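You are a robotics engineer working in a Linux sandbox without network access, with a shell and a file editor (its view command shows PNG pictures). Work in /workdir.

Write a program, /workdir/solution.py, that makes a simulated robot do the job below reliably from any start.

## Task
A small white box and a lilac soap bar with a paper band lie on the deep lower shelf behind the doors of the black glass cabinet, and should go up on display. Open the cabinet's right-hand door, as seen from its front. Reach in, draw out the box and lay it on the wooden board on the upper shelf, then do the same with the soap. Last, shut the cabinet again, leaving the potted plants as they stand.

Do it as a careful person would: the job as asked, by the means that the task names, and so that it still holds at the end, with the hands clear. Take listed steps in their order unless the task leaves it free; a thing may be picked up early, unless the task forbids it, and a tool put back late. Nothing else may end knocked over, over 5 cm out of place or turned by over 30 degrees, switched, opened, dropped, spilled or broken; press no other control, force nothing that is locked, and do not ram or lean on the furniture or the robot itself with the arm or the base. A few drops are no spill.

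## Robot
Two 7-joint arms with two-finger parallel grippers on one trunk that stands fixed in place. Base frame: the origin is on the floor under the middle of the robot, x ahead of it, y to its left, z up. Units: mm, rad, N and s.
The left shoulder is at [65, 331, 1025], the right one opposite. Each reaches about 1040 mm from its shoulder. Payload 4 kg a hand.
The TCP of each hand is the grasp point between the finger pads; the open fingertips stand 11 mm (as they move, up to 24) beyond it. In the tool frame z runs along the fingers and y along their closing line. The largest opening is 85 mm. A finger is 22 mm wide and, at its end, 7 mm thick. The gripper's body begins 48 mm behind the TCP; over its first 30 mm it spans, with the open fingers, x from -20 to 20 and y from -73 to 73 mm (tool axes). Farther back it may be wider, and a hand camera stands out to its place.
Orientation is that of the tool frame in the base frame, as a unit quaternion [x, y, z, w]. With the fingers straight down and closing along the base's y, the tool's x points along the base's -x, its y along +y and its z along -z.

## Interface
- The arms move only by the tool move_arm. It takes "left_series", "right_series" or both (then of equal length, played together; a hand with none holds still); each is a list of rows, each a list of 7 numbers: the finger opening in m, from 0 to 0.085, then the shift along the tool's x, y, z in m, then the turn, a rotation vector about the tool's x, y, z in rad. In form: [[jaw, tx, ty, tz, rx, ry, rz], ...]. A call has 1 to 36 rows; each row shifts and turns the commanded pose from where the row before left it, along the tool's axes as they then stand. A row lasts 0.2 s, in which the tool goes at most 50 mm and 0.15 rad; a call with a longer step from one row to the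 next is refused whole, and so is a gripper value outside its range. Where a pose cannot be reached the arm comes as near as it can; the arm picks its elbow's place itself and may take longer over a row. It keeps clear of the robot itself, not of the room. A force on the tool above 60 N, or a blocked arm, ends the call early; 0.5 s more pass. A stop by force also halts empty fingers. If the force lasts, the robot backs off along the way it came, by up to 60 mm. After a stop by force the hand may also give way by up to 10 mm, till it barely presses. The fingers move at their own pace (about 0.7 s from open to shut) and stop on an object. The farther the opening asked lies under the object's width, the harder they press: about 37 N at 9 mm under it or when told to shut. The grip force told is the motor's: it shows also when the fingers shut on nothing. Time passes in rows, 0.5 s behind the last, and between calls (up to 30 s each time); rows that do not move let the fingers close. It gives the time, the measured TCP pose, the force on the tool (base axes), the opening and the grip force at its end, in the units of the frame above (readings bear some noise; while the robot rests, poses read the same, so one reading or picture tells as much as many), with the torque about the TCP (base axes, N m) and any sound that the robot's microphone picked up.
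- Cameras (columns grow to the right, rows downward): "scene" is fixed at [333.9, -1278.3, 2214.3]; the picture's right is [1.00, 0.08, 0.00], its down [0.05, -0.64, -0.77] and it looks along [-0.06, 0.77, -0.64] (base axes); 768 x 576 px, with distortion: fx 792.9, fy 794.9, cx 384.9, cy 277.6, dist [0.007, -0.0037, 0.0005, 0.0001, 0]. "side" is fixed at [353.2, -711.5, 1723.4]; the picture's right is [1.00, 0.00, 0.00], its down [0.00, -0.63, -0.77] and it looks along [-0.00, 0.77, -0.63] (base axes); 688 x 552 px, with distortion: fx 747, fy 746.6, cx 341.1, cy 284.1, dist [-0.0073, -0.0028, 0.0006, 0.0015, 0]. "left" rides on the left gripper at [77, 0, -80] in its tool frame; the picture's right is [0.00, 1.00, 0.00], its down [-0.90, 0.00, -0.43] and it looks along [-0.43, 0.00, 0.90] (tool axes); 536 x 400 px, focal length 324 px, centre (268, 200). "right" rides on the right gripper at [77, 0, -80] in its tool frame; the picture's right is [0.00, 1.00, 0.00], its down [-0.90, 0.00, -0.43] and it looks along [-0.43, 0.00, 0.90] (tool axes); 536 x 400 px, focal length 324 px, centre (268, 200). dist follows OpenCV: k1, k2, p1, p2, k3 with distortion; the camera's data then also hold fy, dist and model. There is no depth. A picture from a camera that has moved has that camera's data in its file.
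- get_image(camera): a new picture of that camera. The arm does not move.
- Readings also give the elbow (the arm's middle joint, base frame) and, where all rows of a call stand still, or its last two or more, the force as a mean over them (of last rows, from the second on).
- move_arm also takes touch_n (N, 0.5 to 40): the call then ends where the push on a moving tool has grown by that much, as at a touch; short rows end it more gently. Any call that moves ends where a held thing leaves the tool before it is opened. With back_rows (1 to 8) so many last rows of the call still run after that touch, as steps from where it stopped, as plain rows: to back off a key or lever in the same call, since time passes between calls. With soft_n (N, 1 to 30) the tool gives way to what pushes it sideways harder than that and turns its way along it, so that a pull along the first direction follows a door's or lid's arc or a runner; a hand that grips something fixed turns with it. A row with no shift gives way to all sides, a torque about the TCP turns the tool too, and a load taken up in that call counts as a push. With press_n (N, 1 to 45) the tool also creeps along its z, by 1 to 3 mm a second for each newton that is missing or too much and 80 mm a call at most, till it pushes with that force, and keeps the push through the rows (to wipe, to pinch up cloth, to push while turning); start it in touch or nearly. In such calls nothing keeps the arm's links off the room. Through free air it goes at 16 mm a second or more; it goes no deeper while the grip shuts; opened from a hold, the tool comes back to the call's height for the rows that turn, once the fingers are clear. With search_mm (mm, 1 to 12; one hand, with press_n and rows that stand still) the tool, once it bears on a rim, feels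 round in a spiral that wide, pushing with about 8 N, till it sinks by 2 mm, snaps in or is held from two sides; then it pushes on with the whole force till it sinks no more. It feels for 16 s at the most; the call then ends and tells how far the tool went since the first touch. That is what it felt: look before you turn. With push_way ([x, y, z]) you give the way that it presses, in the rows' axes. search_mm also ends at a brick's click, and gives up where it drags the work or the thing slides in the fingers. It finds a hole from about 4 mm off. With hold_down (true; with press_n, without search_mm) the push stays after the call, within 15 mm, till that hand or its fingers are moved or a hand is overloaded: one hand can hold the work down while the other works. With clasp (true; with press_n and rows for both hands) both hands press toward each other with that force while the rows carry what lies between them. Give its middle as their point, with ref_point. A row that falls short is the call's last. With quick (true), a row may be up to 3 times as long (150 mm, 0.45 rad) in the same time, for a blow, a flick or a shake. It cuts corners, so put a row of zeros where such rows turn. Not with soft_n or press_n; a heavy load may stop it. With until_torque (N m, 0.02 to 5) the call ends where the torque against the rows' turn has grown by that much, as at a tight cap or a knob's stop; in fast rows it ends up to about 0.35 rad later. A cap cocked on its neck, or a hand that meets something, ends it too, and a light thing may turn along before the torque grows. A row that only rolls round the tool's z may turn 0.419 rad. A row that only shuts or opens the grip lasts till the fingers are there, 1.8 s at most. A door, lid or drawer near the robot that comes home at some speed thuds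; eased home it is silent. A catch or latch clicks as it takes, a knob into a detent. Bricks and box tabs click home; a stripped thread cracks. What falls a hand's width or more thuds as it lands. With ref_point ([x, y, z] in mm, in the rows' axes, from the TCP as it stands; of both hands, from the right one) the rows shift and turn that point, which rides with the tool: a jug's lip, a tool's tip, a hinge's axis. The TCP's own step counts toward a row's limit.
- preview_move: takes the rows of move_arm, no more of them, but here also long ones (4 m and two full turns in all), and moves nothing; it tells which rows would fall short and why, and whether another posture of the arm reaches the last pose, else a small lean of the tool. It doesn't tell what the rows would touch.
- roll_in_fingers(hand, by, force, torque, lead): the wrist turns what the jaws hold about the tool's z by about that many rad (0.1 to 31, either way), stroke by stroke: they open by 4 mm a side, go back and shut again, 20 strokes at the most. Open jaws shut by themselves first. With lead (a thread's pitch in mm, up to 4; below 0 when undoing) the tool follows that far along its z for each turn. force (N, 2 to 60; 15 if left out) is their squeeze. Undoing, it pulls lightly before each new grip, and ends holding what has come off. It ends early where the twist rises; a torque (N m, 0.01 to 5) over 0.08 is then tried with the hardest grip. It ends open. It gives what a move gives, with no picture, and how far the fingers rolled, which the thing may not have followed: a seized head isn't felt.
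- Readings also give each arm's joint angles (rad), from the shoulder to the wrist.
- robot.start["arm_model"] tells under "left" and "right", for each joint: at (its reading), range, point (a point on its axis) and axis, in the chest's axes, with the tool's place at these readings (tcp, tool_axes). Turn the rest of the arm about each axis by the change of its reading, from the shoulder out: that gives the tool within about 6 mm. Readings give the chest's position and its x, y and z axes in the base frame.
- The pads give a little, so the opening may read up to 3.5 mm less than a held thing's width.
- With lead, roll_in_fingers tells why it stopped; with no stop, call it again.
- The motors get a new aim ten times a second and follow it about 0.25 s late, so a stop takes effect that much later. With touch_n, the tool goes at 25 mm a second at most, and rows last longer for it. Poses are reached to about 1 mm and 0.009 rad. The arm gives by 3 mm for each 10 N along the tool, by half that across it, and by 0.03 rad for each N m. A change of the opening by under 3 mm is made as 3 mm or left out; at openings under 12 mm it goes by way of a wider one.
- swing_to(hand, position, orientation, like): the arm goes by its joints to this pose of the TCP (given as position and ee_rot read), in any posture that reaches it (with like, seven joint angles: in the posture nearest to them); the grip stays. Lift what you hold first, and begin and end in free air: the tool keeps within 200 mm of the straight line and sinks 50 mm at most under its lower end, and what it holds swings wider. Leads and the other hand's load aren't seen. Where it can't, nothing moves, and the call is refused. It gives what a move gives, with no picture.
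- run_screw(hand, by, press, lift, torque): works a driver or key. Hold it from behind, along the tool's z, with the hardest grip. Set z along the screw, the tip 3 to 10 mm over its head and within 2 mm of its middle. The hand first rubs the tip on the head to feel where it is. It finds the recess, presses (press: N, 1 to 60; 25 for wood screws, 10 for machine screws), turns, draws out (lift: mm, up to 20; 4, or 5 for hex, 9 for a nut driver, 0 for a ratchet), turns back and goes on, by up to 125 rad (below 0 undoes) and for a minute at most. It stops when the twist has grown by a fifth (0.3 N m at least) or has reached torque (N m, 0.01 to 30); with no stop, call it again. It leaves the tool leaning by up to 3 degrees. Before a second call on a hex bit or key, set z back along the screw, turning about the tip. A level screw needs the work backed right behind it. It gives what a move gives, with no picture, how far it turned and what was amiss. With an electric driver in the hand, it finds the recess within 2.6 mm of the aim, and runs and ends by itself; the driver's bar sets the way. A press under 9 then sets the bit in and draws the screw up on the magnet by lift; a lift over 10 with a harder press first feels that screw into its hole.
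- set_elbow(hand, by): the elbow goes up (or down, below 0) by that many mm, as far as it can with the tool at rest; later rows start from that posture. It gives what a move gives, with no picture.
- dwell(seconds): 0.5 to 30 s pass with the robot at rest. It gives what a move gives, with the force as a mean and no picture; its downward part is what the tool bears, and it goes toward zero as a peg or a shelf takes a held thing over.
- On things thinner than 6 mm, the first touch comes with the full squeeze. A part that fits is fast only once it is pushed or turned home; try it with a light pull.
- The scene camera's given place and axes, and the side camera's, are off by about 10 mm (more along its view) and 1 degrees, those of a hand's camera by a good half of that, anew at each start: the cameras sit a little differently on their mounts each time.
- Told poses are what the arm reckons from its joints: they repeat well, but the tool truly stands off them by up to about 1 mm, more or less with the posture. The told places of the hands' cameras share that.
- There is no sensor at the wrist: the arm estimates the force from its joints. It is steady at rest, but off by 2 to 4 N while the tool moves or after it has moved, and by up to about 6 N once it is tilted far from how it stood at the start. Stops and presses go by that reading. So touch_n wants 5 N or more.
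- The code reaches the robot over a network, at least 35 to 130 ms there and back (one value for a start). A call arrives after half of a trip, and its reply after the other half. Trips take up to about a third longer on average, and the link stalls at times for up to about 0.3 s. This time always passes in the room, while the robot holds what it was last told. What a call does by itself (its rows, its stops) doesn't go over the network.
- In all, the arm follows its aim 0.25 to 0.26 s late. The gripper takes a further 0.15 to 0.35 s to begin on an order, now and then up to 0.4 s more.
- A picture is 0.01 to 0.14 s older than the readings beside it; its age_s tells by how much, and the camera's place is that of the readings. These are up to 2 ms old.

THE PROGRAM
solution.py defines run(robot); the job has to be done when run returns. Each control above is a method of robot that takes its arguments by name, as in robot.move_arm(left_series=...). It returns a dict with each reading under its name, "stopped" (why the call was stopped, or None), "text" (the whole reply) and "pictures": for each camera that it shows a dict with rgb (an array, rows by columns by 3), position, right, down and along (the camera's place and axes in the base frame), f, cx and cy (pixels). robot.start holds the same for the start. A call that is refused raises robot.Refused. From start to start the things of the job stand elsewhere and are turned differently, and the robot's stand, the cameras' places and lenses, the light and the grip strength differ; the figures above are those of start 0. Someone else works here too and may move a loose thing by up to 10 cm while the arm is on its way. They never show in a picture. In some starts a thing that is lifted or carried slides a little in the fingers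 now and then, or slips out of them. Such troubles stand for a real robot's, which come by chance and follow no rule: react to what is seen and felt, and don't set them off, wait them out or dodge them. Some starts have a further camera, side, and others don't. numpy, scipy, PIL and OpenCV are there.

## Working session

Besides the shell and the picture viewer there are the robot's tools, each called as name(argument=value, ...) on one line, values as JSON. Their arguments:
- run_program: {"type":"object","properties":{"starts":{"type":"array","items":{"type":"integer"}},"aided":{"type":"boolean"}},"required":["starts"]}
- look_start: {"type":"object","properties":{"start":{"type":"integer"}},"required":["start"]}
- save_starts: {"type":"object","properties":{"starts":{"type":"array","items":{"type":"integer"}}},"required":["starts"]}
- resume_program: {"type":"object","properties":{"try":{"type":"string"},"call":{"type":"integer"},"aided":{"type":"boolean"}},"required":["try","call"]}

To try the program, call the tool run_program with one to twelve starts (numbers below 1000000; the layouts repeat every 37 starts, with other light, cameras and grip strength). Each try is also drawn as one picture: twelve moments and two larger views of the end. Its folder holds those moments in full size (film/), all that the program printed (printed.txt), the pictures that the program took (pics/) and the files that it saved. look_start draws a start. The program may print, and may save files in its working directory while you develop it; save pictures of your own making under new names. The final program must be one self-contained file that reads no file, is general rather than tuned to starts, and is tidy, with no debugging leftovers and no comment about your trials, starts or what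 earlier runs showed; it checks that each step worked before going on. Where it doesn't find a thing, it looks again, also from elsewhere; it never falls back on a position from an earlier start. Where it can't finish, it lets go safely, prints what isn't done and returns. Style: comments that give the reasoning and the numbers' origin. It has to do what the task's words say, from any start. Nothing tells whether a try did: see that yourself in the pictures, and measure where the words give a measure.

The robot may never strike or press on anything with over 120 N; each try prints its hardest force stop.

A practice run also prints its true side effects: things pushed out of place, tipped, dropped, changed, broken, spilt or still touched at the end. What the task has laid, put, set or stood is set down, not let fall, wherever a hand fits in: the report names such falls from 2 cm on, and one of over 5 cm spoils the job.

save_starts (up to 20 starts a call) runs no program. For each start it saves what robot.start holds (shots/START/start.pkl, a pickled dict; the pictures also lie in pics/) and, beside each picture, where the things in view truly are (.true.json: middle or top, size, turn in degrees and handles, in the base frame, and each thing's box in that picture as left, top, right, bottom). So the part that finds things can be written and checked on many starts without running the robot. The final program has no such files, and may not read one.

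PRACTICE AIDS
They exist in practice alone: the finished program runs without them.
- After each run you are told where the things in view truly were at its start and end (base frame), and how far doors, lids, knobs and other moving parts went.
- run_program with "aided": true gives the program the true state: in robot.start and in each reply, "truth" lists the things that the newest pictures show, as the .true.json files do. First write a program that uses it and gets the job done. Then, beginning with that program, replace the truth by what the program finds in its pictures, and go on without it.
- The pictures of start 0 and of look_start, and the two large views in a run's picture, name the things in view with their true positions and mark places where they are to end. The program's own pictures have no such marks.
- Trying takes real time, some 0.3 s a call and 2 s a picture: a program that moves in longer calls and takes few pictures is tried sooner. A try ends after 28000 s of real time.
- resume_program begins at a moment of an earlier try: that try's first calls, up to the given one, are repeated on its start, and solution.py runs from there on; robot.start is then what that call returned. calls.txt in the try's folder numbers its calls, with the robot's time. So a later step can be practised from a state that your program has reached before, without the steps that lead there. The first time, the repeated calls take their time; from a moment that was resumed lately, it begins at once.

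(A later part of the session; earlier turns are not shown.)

```bash
cd /workdir && cat p1_kin.py p2_world.py
```

```text
import numpy as np
from scipy.spatial.transform import Rotation


def unit(v):
    v = np.asarray(v, float)
    return v / np.linalg.norm(v, axis=-1, keepdims=True)


def turn(rotvec):
    return Rotation.from_rotvec(rotvec).as_matrix()


def about_z(angle):
    c, s = np.cos(angle), np.sin(angle)
    return np.array([[c, -s, 0.0], [s, c, 0.0], [0.0, 0.0, 1.0]])


def tool_axes(z, x):
    """Tool frame (columns x, y, z) with the fingers along z and the camera toward x."""
    z = unit(z)
    x = unit(np.asarray(x, float) - z * np.dot(x, z))
    return np.stack([x, np.cross(z, x), z], axis=1)


def aimed(heading, pitch, up=1.0):
    """Tool frames with a level closing line; the camera rides above (up = 1) or below (up = -1) the fingers."""
    heading, pitch, up = np.broadcast_arrays(heading, pitch, up)
    z = np.stack([np.cos(heading) * np.cos(pitch), np.sin(heading) * np.cos(pitch), -np.sin(pitch)], axis=-1)
    y = np.stack([np.sin(heading), -np.cos(heading), 0.0 * heading], axis=-1) * up[..., None]
    return np.stack([np.cross(y, z), y, z], axis=-1)


def level(heading):
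    return np.stack([np.cos(heading), np.sin(heading), 0.0 * heading], axis=-1)


def straight(start, end, step=20.0):
    """Tool poses from one pose (left out) to another, or to several, at most step mm or step / 400 rad apart."""
    rotvec = Rotation.from_matrix(start[1].T @ end[1]).as_rotvec()
    count = int(max(np.linalg.norm(end[0] - start[0], axis=-1).max(), 400 * np.linalg.norm(rotvec, axis=-1).max()) / step) + 1
    share = np.arange(1, count + 1)[:, None] / count
    turns = share * rotvec[..., None, :]
    return start[0] + share * (end[0] - start[0])[..., None, :], start[1] @ turn(turns.reshape(-1, 3)).reshape(turns.shape + (3,))


def wrap(angle, period=2 * np.pi):
    return (angle + period / 2) % period - period / 2


HAND_BALLS = [(0, 0, -128, 42), (0, 0, -100, 41), (0, 18, -72, 28), (0, -18, -72, 28),
              (77, 0, -80, 24), (52, 0, -100, 14), (-45, 0, -95, 26), (-45, 0, -115, 22),
              (55, 22, -162, 22), (55, -22, -162, 22), (72, 28, -162, 18), (72, -28, -162, 18), (72, 0, -162, 18)]
WRIST_BALLS = [(0, 0, -169, 42), (0, 0, -203, 41), (0, 0, -237, 43), (0, 0, -271, 45), (0, 0, -309.5, 54)]


def tip_reach(opening):
    return 11 + 13 * np.sqrt(np.maximum(0.0, 1 - (opening / 85) ** 2))


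def finger_points(opening):
    """Points (..., n, 3) on the edges of the last 40 mm of both fingers, in the tool frame."""
    x, side, outer, back = (a.ravel() for a in np.meshgrid([-11, 11], [-1, 1], [0, 1], np.arange(0, 41, 5.0)))
    opening = np.asarray(opening, float)[..., None]
    y = side * (opening / 2 + outer * (7 + 0.3 * np.maximum(back - 6, 0)))
    return np.stack([x + 0 * y, y, tip_reach(opening) - back], axis=-1)


def finger_balls(opening):
    half, reach = opening / 2, tip_reach(opening)
    balls = []
    for side in (-1, 1):
        for x in (-6, 6):
            balls.append((x, side * (half + 3.5), reach - 5, 6))
            balls.append((x, side * (half + 3.5), reach - 16, 7))
        balls.append((0, side * (half + 9), reach - 32, 15))
        balls.append((0, side * (half + 14), reach - 52, 20))
        balls.append((0, side * (half * 0.5 + 32), -66, 22))
    return balls


class Arm:
    def __init__(self, start, hand):
        model = start["arm_model"][hand]
        points, axes = np.array(model["point"], float), unit(model["axis"])
        tcp, tool = np.array(model["tcp"], float), np.array(model["tool_axes"], float).T
        for i in range(7):
            back = turn(-axes[i] * model["at"][i])
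            points[i + 1:] = (points[i + 1:] - points[i]) @ back.T + points[i]
            axes[i + 1:] = axes[i + 1:] @ back.T
            tcp, tool = back @ (tcp - points[i]) + points[i], back @ tool
        chest = np.array(start["chest position"], float)
        self.hand, self.points, self.axes = hand, points + chest, axes
        self.tcp, self.tool = tcp + chest, Rotation.from_matrix(tool).as_matrix()
        self.low, self.high = (np.array(model["range"]) + [0.05, -0.05]).T
        self.easy_low, self.easy_high = self.low + 0.22, self.high - 0.22
        self.skew = np.array([np.cross(np.eye(3), a) for a in axes])
        self.shoulder = np.r_[self.points[0, :2], self.points[1, 2]]
        self.wrist_back = np.linalg.norm(self.tcp - self.points[5])
        p, side = self.points, np.array([0.0, 1.0, 0.0])
        up = np.array([0.0, 0.0, 1.0])
        balls = [(0, p[0] - up * d, 52) for d in (120, 70, 20)]
        balls += [(1, p[0] + up * d, 50) for d in (30, 80)]
        for link, joint, radius, half in ((2, 1, 50, 18), (3, 3, 50, 18), (5, 5, 40, 16)):
            balls += [(link, p[joint] + side * s * half, radius) for s in (-1, 1)]
        balls += [(3, p[2] + up * d, 52) for d in (-155, -105, -55, 0, 55, 105, 155)]
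        balls += [(4, p[4] + up * d, r) for d, r in ((-155, 52), (-110, 50), (-70, 46), (-35, 42), (0, 40), (35, 42), (68, 44))]
        balls += [(6, p[5] + up * d, r) for d, r in ((38, 45), (72, 43), (106, 41), (140, 42))]
        self.ball_link = np.array([b[0] for b in balls])
        self.ball_at = np.array([b[1] for b in balls])
        self.ball_radius = np.array([b[2] for b in balls], float)

    def links(self, q):
        """Turn and shift of the links 0..7 against the stretched arm, for joint angles q (n, 7)."""
        q = np.atleast_2d(q)
        rot, shift = np.empty((len(q), 8, 3, 3)), np.empty((len(q), 8, 3))
        rot[:, 0], shift[:, 0] = np.eye(3), 0.0
        sin, cos = np.sin(q)[:, :, None, None], np.cos(q)[:, :, None, None]
        steps = np.eye(3) + sin * self.skew + (1 - cos) * (self.skew @ self.skew)
        for i in range(7):
            rot[:, i + 1] = rot[:, i] @ steps[:, i]
            shift[:, i + 1] = shift[:, i] + (rot[:, i] - rot[:, i + 1]) @ self.points[i]
        return rot, shift

    def pose(self, q):
        rot, shift = self.links(q)
        position, axes = rot[:, 7] @ self.tcp + shift[:, 7], rot[:, 7] @ self.tool
        return (position, axes) if np.ndim(q) > 1 else (position[0], axes[0])

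    def jacobian(self, q):
        rot, shift = self.links(q)
        position, tool = rot[:, 7] @ self.tcp + shift[:, 7], rot[:, 7] @ self.tool
        axes = np.einsum("nkij,kj->nki", rot[:, :7], self.axes)
        points = np.einsum("nkij,kj->nki", rot[:, :7], self.points) + shift[:, :7]
        rows = np.concatenate([np.cross(axes, position[:, None] - points), 300 * axes], axis=2)
        return position, tool, rows.transpose(0, 2, 1)

    def easy(self, q):
        return np.all((q > self.easy_low) & (q < self.easy_high), axis=-1)

    def elbow(self, q):
        rot, shift = self.links(q)
        return rot[:, 3] @ self.points[3] + shift[:, 3]

    def refine(self, q, position, axes, rounds=5):
        q = np.array(np.atleast_2d(q), float)
        for i in range(rounds + 1):
            at, tool, jac = self.jacobian(q)
            miss = np.concatenate([position - at, 150 * np.cross(tool, np.broadcast_to(axes, tool.shape), axis=1).sum(axis=2)], axis=1)
            if i == rounds or np.abs(miss).max() < 0.1:
                break
            step = jac.transpose(0, 2, 1) @ np.linalg.solve(jac @ jac.transpose(0, 2, 1) + 9 * np.eye(6), miss[:, :, None])
            q += np.clip(step[:, :, 0], -0.3, 0.3)
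        good = (np.linalg.norm(miss, axis=1) < 0.5) & (np.einsum("nij,nij->n", tool, np.broadcast_to(axes, tool.shape)) > 2.9)
        return q, good & np.all((q >= self.low) & (q <= self.high), axis=1)

    def track(self, q, positions, axes):
        """Postures (n, steps, 7) that arms starting at q (n, 7) take along tool poses, and whether they follow."""
        path, follows = [], []
        for k in range(positions.shape[-2]):
            q, good = self.refine(q, positions[..., k, :], axes[..., k, :, :], 3)
            path.append(q)
            follows.append(good)
        return np.stack(path, axis=1), np.stack(follows, axis=1)

    def postures(self, position, axes, count=36):
        """All postures (n, 7) for a tool pose: the elbow goes round the shoulder-wrist line in count steps."""
        upper, fore = self.points[3, 2] - self.points[1, 2], self.points[5, 2] - self.points[3, 2]
        line = position - axes[:, 2] * self.wrist_back - self.shoulder
        span = np.linalg.norm(line)
        bend = (span ** 2 - upper ** 2 - fore ** 2) / (2 * upper * fore)
        if not np.cos(self.high[3]) < bend < np.cos(0.2):
            return np.empty((0, 7))
        bend, line = np.arccos(bend), line / span
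        lean = np.arctan2(fore * np.sin(bend), upper + fore * np.cos(bend))
        ring = tool_axes(line, [0.01, 0.0, 1.0])
        swivel = np.arange(count)[:, None] * 2 * np.pi / count
        out = np.cos(swivel) * ring[:, 0] + np.sin(swivel) * ring[:, 1]
        z = np.cos(lean) * line + np.sin(lean) * out
        x = np.sin(lean) * line - np.cos(lean) * out
        upper_rot = np.stack([x, np.cross(z, x), z], axis=2)
        wrist_rot = (upper_rot @ turn([0, bend, 0])).transpose(0, 2, 1) @ axes @ self.tool.T

        def euler(m, flip):
            return np.stack([np.arctan2(flip * m[:, 1, 2], flip * m[:, 0, 2]), flip * np.arccos(np.clip(m[:, 2, 2], -1, 1)),
                             np.arctan2(flip * m[:, 2, 1], -flip * m[:, 2, 0])], axis=1)

        q = np.concatenate([np.c_[euler(upper_rot, a), np.full(count, bend), euler(wrist_rot, b)]
                            for a in (1, -1) for b in (1, -1)]) * np.sign(self.axes.sum(axis=1))
        q = q[np.all((q > self.low - 0.05) & (q < self.high + 0.05), axis=1)]
        if not len(q):
            return q
        q, good = self.refine(q, position, axes)
        return q[good]

    def balls(self, q, hand_balls):
        rot, shift = self.links(q)
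        arm = np.einsum("nkij,kj->nki", rot[:, self.ball_link], self.ball_at) + shift[:, self.ball_link]
        local = hand_balls[:, :3] @ self.tool.T + self.tcp
        hand = local @ rot[:, 7].transpose(0, 2, 1) + shift[:, 7, None]
        return np.concatenate([arm, hand], axis=1), np.r_[self.ball_radius, hand_balls[:, 3]]
from p1_kin import *

LOWER, UPPER, BOARD_TOP = 743.0, 1049.0, 1063.0
HANDLE = np.array([-30.0, 324.0, 1058.0])

CABINET = np.array([
    [(3, -28, 710), (420, 700, 743)],
    [(3, -28, 0), (420, 700, 230)],
    [(3, -28, 0), (38, 2, 743)],
    [(3, 670, 0), (38, 700, 743)],
    [(3, -28, 743), (420, 0, 1423)],
    [(400, -28, 743), (420, 700, 1423)],
    [(-2, -30, 1351), (425, 702, 1423)],
    [(85, 0, 1041), (400, 672, 1049)],
    [(-4, 336, 743), (15, 700, 1351)],
    [(-8, 380, 430), (10, 670, 715)],
    [(80, 303, 743), (240, 700, 855)],
    [(240, 390, 743), (400, 700, 870)],
    [(140, 290, 1049), (400, 700, 1170)],
    [(60, 400, 1049), (140, 700, 1170)],
], float)
FAR_HANDLE = np.array([[(-36, 342, 995), (0, 354, 1121)]], float)
ROOM = np.array([
    [(-2000, 900, 0), (500, 1200, 2500)],
    [(5, 700, 0), (500, 1200, 2500)],
    [(-2000, 500, 0), (-790, 1000, 1100)],
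    [(-260, -520, 0), (130, -140, 830)],
    [(-620, 700, 1560), (-360, 1000, 2500)],
    [(-200, 140, 1600), (400, 560, 2100)],
    [(60, 200, 1423), (400, 560, 1700)],
    [(-2000, -900, 0), (-980, 500, 2500)],
], float)
DOOR = np.array([[(-4, 0, 743), (15, 336, 1351)]], float)
NEAR_HANDLE = np.array([[(-36, 318, 995), (0, 330, 1121)]], float)
TRUNK = np.array([
    [(-92, -452, 685), (172, 452, 741)],
    [(-100, -100, 0), (100, 100, 700)],
    [(-85, -35, 740), (-15, 35, 1500)],
    [(-100, -110, 1460), (75, 110, 1640)],
], float)


class Frame:
    def __init__(self, x, y, yaw):
        self.origin, self.yaw, self.rot = np.array([x, y, 0.0]), yaw, about_z(yaw)

    def to_base(self, points):
        return np.asarray(points, float) @ self.rot.T + self.origin

    def from_base(self, points):
        return (np.asarray(points, float) - self.origin) @ self.rot

    def turned(self, angle, at=(0.0, 0.0, 0.0)):
        return Frame(*self.to_base(at)[:2], self.yaw + angle)


def box_distance(points, boxes):
    points, boxes = points.astype(np.float32), boxes.astype(np.float32)
    middle, half = boxes.mean(axis=1), (boxes[:, 1] - boxes[:, 0]) / 2
    outside, inside = 0.0, -np.inf
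    for k in range(3):
        gap = np.abs(points[..., k] - middle[:, k].reshape((-1,) + (1,) * (points.ndim - 1))) - half[:, k].reshape((-1,) + (1,) * (points.ndim - 1))
        outside, inside = outside + np.maximum(gap, 0) ** 2, np.maximum(inside, gap)
    return (np.sqrt(outside) + np.minimum(inside, 0)).min(axis=0)


def block_distance(points, centre, yaw, size):
    """Distance of points (..., n, 3) from level blocks (...), below zero inside."""
    x, y, z = np.moveaxis(points - centre[..., None, :], -1, 0)
    cos, sin = np.cos(yaw)[..., None], np.sin(yaw)[..., None]
    gaps = np.abs([cos * x + sin * y, cos * y - sin * x, z]) - size.reshape((3,) + (1,) * x.ndim) / 2
    return (np.linalg.norm(np.maximum(gaps, 0), axis=0) + np.minimum(gaps.max(axis=0), 0)).min(axis=-1)


def outline(centre, yaw, size):
    """Points (..., 16, 3) round level blocks, at half height."""
    ring = np.array([(x, y) for x in np.linspace(-1, 1, 5) for y in np.linspace(-1, 1, 5) if max(abs(x), abs(y)) == 1]) * size[:2] / 2
    return centre[..., None, :] + ring[:, :1] * level(yaw)[..., None, :] + ring[:, 1:] * level(yaw + np.pi / 2)[..., None, :]


def ball_distance(a, radius_a, b, radius_b):
    squared = (a * a).sum(-1)[..., :, None] + (b * b).sum(-1)[..., None, :] - 2 * a @ np.swapaxes(b, -1, -2)
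    return (np.sqrt(np.maximum(squared, 0)) - radius_a[:, None] - radius_b).min(axis=(-1, -2))


class Space:
    """The room that one arm has, with everything else standing still."""

    def __init__(self, arm, solids, other_balls, opening=85.0, load=(), touchable=()):
        self.arm, self.solids, self.other, self.touchable = arm, solids, other_balls, touchable
        self.hand = np.array(HAND_BALLS + finger_balls(opening) + list(load), float)
        self.body_count = len(arm.ball_link) + len(HAND_BALLS)
        links = np.r_[arm.ball_link, np.full(len(self.hand), 7)]
        self.moving, self.far, self.near = links >= 2, links >= 5, links <= 2
        self.near[np.flatnonzero(links == 3)[2:7]] = True
        self.hand_only, self.fore = links == 7, np.flatnonzero(links == 4)[:4]

    def clearance(self, q):
        q = np.atleast_2d(q)
        if q.ndim > 2 or not len(q):
            return self.clearance(q.reshape(-1, 7)).reshape(q.shape[:-1]) if q.size else np.empty(q.shape[:-1])
        if len(q) > 400:
            return np.concatenate([self.clearance(q[i:i + 400]) for i in range(0, len(q), 400)])
        at, radius = self.arm.balls(q, self.hand)
        moving, size = at[:, self.moving], radius[self.moving]
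        room = (box_distance(moving, TRUNK) - size).min(axis=1)
        for frame, boxes in self.solids:
            room = np.minimum(room, (box_distance(frame.from_base(moving), boxes) - size).min(axis=1))
        for frame, boxes in self.touchable:
            body = slice(5, self.body_count)
            room = np.minimum(room, (box_distance(frame.from_base(at[:, body]), boxes) - radius[body]).min(axis=1))
        if self.other is not None:
            room = np.minimum(room, ball_distance(moving, size, *self.other))
        return np.minimum(room, ball_distance(at[:, self.far], radius[self.far], at[:, self.near], radius[self.near]))
```

```bash
cd /workdir && cat p3_plan.py p4_body.py
```

```text
from p2_world import *

# How far (mm) the arm's outer parts go, roughly, for one rad of each joint.
LEVER = np.array([600.0, 700.0, 450.0, 550.0, 300.0, 330.0, 200.0])
ELBOW_CALL = 700.0


def sweep(a, b):
    return np.linalg.norm((b - a) * LEVER, axis=-1)


def sweeps(a, b):
    a, b = a * LEVER, b * LEVER
    return np.sqrt(np.maximum((a * a).sum(1)[:, None] + (b * b).sum(1) - 2 * a @ b.T, 0))


def room_asked(q, ends, ends_room, margin):
    """A path keeps its margin, but for a funnel round an end that has less."""
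    return np.minimum(margin, (ends_room - 3.0 + 0.06 * sweeps(q, ends)).min(axis=1))


class Tree:
    def __init__(self, roots, costs):
        self.q, self.cost = np.array(roots), np.array(costs, float)
        self.parent, self.by_elbow = np.full(len(roots), -1), np.zeros(len(roots), bool)

    def add(self, node, line, by_elbow):
        count = len(self.q)
        length = np.cumsum(sweep(np.vstack([self.q[node], line[:-1]]), line))
        self.cost = np.r_[self.cost, self.cost[node] + length + ELBOW_CALL * (by_elbow and not self.by_elbow[node])]
        self.q, self.by_elbow = np.vstack([self.q, line]), np.r_[self.by_elbow, np.full(len(line), by_elbow)]
        self.parent = np.r_[self.parent, node, count + np.arange(len(line) - 1)]
        return len(self.q) - 1

    def branch(self, node):
        nodes = [node]
        while self.parent[nodes[-1]] >= 0:
            nodes.append(self.parent[nodes[-1]])
        return nodes


class Search:
    def __init__(self, space, start, goals, margin, rng, costs=None, loose=False):
        self.space, self.arm, self.margin, self.rng = space, space.arm, margin, rng
        self.trees = Tree([start], [0.0]), Tree(goals, np.zeros(len(goals)) if costs is None else costs)
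        self.ends = np.vstack([start, goals])
        self.ends_room = space.clearance(self.ends)
        self.low, self.high = (self.arm.low, self.arm.high) if loose else (self.arm.easy_low, self.arm.easy_high)

    def grow(self, tree, nodes, aims, by_elbow, steps):
        nodes, alive = np.array(nodes), np.arange(len(nodes))
        arrived, lines, q = np.zeros(len(nodes), bool), [[] for _ in nodes], tree.q[nodes]
        for _ in range(0, steps, 6):
            if not len(alive):
                break
            block, sound, moving = [q], [], []
            for _ in range(6):
                _, strength, ways = np.linalg.svd(self.arm.jacobian(q)[2])
                gap = aims[alive] - q
                idle = ways[:, 6] * (ways[:, 6] * gap).sum(axis=1, keepdims=True)
                step = idle if by_elbow else gap - idle
                size = sweep(0, step)
                q = q + step * np.minimum(1, 26 / (size[:, None] + 1e-9))
                easy = ((q > self.low) | (step > 0)) & ((q < self.high) | (step < 0))
                block.append(q)
                sound.append(easy.all(axis=1) & (strength[:, 5] > 30))
                moving.append(size > 5)
            block, sound, moving = np.stack(block, axis=1), np.stack(sound, axis=1), np.stack(moving, axis=1)
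            if by_elbow:
                moves = np.diff(self.arm.elbow(block.reshape(-1, 7)).reshape(len(alive), 7, 3), axis=1)
                sound &= np.abs(moves[..., 2]) > 0.22 * np.linalg.norm(moves, axis=2)
            good = np.logical_and.accumulate(sound & moving, axis=1)
            if good.any():
                states = block[:, 1:][good]
                good[good] = self.space.clearance(states) >= room_asked(states, self.ends, self.ends_room, self.margin)
            for k, count in enumerate(np.logical_and.accumulate(good, axis=1).sum(axis=1)):
                lines[alive[k]].extend(block[k, 1:count + 1])
                arrived[alive[k]] = count < 6 and not moving[k, count]
            alive, q = alive[good.all(axis=1)], q[good.all(axis=1)]
        for k, line in enumerate(lines):
            if len(line) > by_elbow:
                nodes[k] = tree.add(nodes[k], np.array(line), by_elbow)
        return nodes, arrived

    def join(self, side, nodes, targets):
        tree, other = self.trees[side], self.trees[1 - side]
        joins = []
        for by_elbow in (False, True, False):
            nodes, arrived = self.grow(tree, nodes, other.q[targets], by_elbow, 150)
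            gaps = sweeps(tree.q[nodes], other.q) if len(nodes) else np.empty((0, 1))
            met = gaps.min(axis=1) < 35
            for node, gap in zip(nodes[met], gaps[met]):
                pair = node, int(np.argmin(gap))
                joins.append((tree.cost[pair[0]] + other.cost[pair[1]],) + (pair[::-1] if side else pair))
            nodes, targets = nodes[arrived & ~met], targets[arrived & ~met]
        return joins

    def run(self, rounds):
        first, goals = self.trees[0].q[0], self.trees[1]
        distance = sweep(goals.q, first) + goals.cost
        near = np.argsort(distance * self.rng.uniform(1, 1.4, len(distance)))[:20]
        joins = self.join(0, np.zeros(len(near), int), near)
        for i in range(rounds):
            if joins and min(joins)[0] < (1.2 + 0.02 * i) * distance.min() + 20 * i + 100:
                break
            side = i % 2
            tree, other = self.trees[side], self.trees[1 - side]
            aims = tree.q[self.rng.integers(len(tree.q), size=24)] + self.rng.normal(size=(24, 7)) * self.rng.uniform(40, 300, (24, 1)) / LEVER
            aims[::4] = self.rng.uniform(self.low, self.high, (6, 7))
            aims = np.clip(aims, self.low, self.high)
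            nodes = np.argmin(sweeps(aims, tree.q) + 0.3 * tree.cost, axis=1)
            nodes = np.r_[self.grow(tree, nodes[:18], aims[:18], False, 18)[0], self.grow(tree, nodes[18:], aims[18:], True, 18)[0]]
            joins += self.join(side, nodes, np.argmin(sweeps(tree.q[nodes], other.q) + self.rng.uniform(0.1, 0.9, (24, 1)) * other.cost, axis=1))
        self.rounds = i
        if not joins:
            return None
        (ahead, behind), (self.cost, a, b) = self.trees, min(joins)
        a, b = ahead.branch(a)[::-1], behind.branch(b)
        return np.vstack([ahead.q[a], behind.q[b]]), np.r_[ahead.by_elbow[a], False, behind.by_elbow[b[:-1]]]
from p3_plan import *


class Stuck(Exception):
    pass


class Stopped(Stuck):
    pass


class Body:
    def __init__(self, robot):
        self.robot, self.now, self.rng = robot, robot.start, np.random.default_rng(1)
        self.arms = {hand: Arm(robot.start, hand) for hand in ("left", "right")}
        self.jaw = {hand: float(min(85.0, self.width(hand))) for hand in self.arms}
        self.aim = {hand: self.pose(hand) for hand in self.arms}
        self.log = []  #DEV

    def joints(self, hand):
        return np.array(self.now[hand + "_joint angles"], float)

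    def pose(self, hand):
        return np.array(self.now[hand + "_position"], float), Rotation.from_quat(self.now[hand + "_ee_rot"]).as_matrix()

    def force(self, hand):
        return np.array(self.now[hand + "_ft_force"], float)

    def width(self, hand):
        return self.now[hand + "_width"]

    def squeeze(self, hand):
        return self.now[hand + "_grasp_force"]

    def send(self, hand, positions, axes, loaded=False, **options):
        """One call through tool poses; tells why it was stopped, or None."""
        at, tool = self.aim[hand]
        at, tool = np.vstack([at, positions]), np.concatenate([[tool], axes])
        shifts = np.einsum("nji,nj->ni", tool[:-1], np.diff(at, axis=0)) / 1000
        turns = Rotation.from_matrix(tool[:-1].transpose(0, 2, 1) @ tool[1:]).as_rotvec()
        rows = np.c_[np.full(len(shifts), self.jaw[hand] / 1000), shifts, turns]
        before = self.joints(hand)  #DEV
        self.now = self.robot.move_arm(**{hand + "_series": rows.tolist()}, **options)
        self.log.append((hand, before, positions, axes, self.joints(hand), self.now["stopped"], self.pose(hand)))  #DEV
        if self.now["stopped"]: print("STOPPED", self.now["stopped"], self.force(hand))  #DEV
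        here, turned = self.pose(hand)
        astray = np.linalg.norm(here - at[-1]) > 2.0 or Rotation.from_matrix(turned.T @ tool[-1]).magnitude() > 0.015
        self.aim[hand] = (here, turned) if self.now["stopped"] or astray and not loaded else (at[-1], tool[-1])
        return self.now["stopped"]

    def glide(self, hand, positions, axes, step=20.0, **options):
        """Straight lines through tool poses, step mm in a row."""
        poses = [self.aim[hand]] + list(zip(positions, axes))
        at, tool = map(np.concatenate, zip(*(straight(a, b, step) for a, b in zip(poses, poses[1:]))))
        for i in range(0, len(at), 36):
            if self.send(hand, at[i:i + 36], tool[i:i + 36], **options):
                break
        return self.now["stopped"]

    def shift(self, hand, by, step=20.0, **options):
        return self.glide(hand, [self.aim[hand][0] + by], [self.aim[hand][1]], step, **options)

    def grip(self, hand, opening):
        self.jaw[hand] = float(opening)
        self.now = self.robot.move_arm(**{hand + "_series": [[self.jaw[hand] / 1000] + [0.0] * 6]})
        return self.width(hand)

    def paced(self, space, line):
        """Postures, one for each row, along a line of postures: slow in tight places and round corners."""
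        at, tool = space.arm.pose(line)
        steps = np.diff(line, axis=0)
        turns = Rotation.from_matrix(tool[:-1].transpose(0, 2, 1) @ tool[1:]).magnitude()
        ways = unit(steps * LEVER + 1e-9)
        corners = np.arccos(np.clip((ways[1:] * ways[:-1]).sum(axis=1), -1, 1))
        rows = np.max([np.linalg.norm(np.diff(at, axis=0), axis=1) / np.clip(space.clearance(line[1:]) + 8, 20, 42),
                       turns / 0.12, np.abs(steps).max(axis=1) / 0.14], axis=0)
        rows = np.r_[0, np.cumsum(rows + 0.4 * (np.r_[corners, 0] + np.r_[0, corners]))]
        marks = np.linspace(0, rows[-1], int(rows[-1]) + 2)[1:]
        return np.stack([np.interp(marks, rows, line[:, i]) for i in range(7)], axis=1)

    def follow(self, space, path, by_elbow):
        """Go along a planned path; False where the arm has left it."""
        arm, hand = space.arm, space.arm.hand
        for part in np.split(np.arange(1, len(path)), np.flatnonzero(np.diff(by_elbow[1:])) + 1):
            if by_elbow[part[0]]:
                rise = arm.elbow(path[part[-1]])[0, 2] - arm.elbow(self.joints(hand))[0, 2]
                self.now = self.robot.set_elbow(hand=hand, by=float(rise + 2.5 * np.sign(rise)))
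                print("   elbow %.0f miss %.0f" % (rise, sweep(self.joints(hand), path[part[-1]])))  #DEV
                if sweep(self.joints(hand), path[part[-1]]) > 60:
                    return False
                continue
            rows = self.paced(space, path[part[0] - 1:part[-1] + 1])
            while len(rows):
                count = 24 if arm.easy(np.vstack([self.joints(hand), rows[:24]])).all() else 5
                if self.send(hand, *arm.pose(rows[:count])):
                    raise Stopped(f"the {hand} arm was stopped on its way")
                if sweep(self.joints(hand), rows[:count][-1]) > 60:
                    print("   rows", len(rows[:count]), "miss %.0f" % sweep(self.joints(hand), rows[:count][-1]), (self.joints(hand) - rows[:count][-1]).round(2), self.joints(hand).round(2))  #DEV
                    return False
                rows = rows[count:]
        return True

    def search(self, space, goals, costs, margin):
        for share, rounds, loose in ((1.0, 100, False), (0.7, 150, False), (0.5, 300, True)):
            search = Search(space, self.joints(space.arm.hand), goals, margin * share, self.rng, costs, loose)
            plan = search.run(rounds)
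            if plan:
                print("  path", space.arm.hand, "share", share, "rounds", search.rounds, "cost %.0f" % search.cost, "t %.1f" % self.now["t"])  #DEV
                return plan
        return None

    def travel(self, space, goals, costs=None, margin=30.0):
        """Bring an arm to one of the postures; gives its number, or None where no way is found."""
        for _ in range(8):
            plan = self.search(space, goals, costs, margin) if len(goals) else None
            if plan is None:
                break
            if self.follow(space, *plan):
                return int(np.argmin(sweep(goals, plan[0][-1])))
        return None

    def able(self, space, q, positions, axes, room):
        """Which postures q (n, 7) can go through the tool poses, off their joint limits and with so much room."""
        if not len(q):
            return np.zeros(0, bool)
        path, follows = space.arm.track(q, positions, axes)
        good = (follows & space.arm.easy(path)).all(axis=1)
        good[good] = (space.clearance(path[good]) >= room).all(axis=1)
        return good

    def entries(self, space, positions, axes, room):
        """Postures at the first of the tool poses from which the arm can go through the rest."""
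        q = space.arm.postures(positions[0], axes[0], 48)
        return q[self.able(space, q, positions, axes, room)]

    def reach(self, space, positions, axes, work=None, room=8.0, margin=22.0):
        """Bring the tool to the beginning of one of several strokes (n, poses), the earlier the better.

        Gives its number, or None. A straight line is taken where it will do."""
        arm, hand, work = space.arm, space.arm.hand, work or space
        here = self.joints(hand)
        lines, follows = arm.track(np.tile(here, (len(positions), 1)), *straight(arm.pose(here), (positions[:, 0], axes[:, 0]), 12))
        for k in np.flatnonzero((follows & arm.easy(lines)).all(axis=1) & self.able(work, lines[:, -1], positions, axes, room)):
            line = np.vstack([here, lines[k]])
            rooms = space.clearance(line)
            if np.all(rooms >= room_asked(line, line[[0, -1]], rooms[[0, -1]], 0.7 * margin)):
                if self.follow(space, line, np.zeros(len(line), bool)):
                    return k
                break
        goals = [self.entries(work, *stroke, room) for stroke in zip(positions, axes)]
        number = np.repeat(np.arange(len(goals)), [len(q) for q in goals])
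        k = self.travel(space, np.concatenate(goals), 300.0 * number / len(goals), margin)
        return None if k is None else number[k]
```

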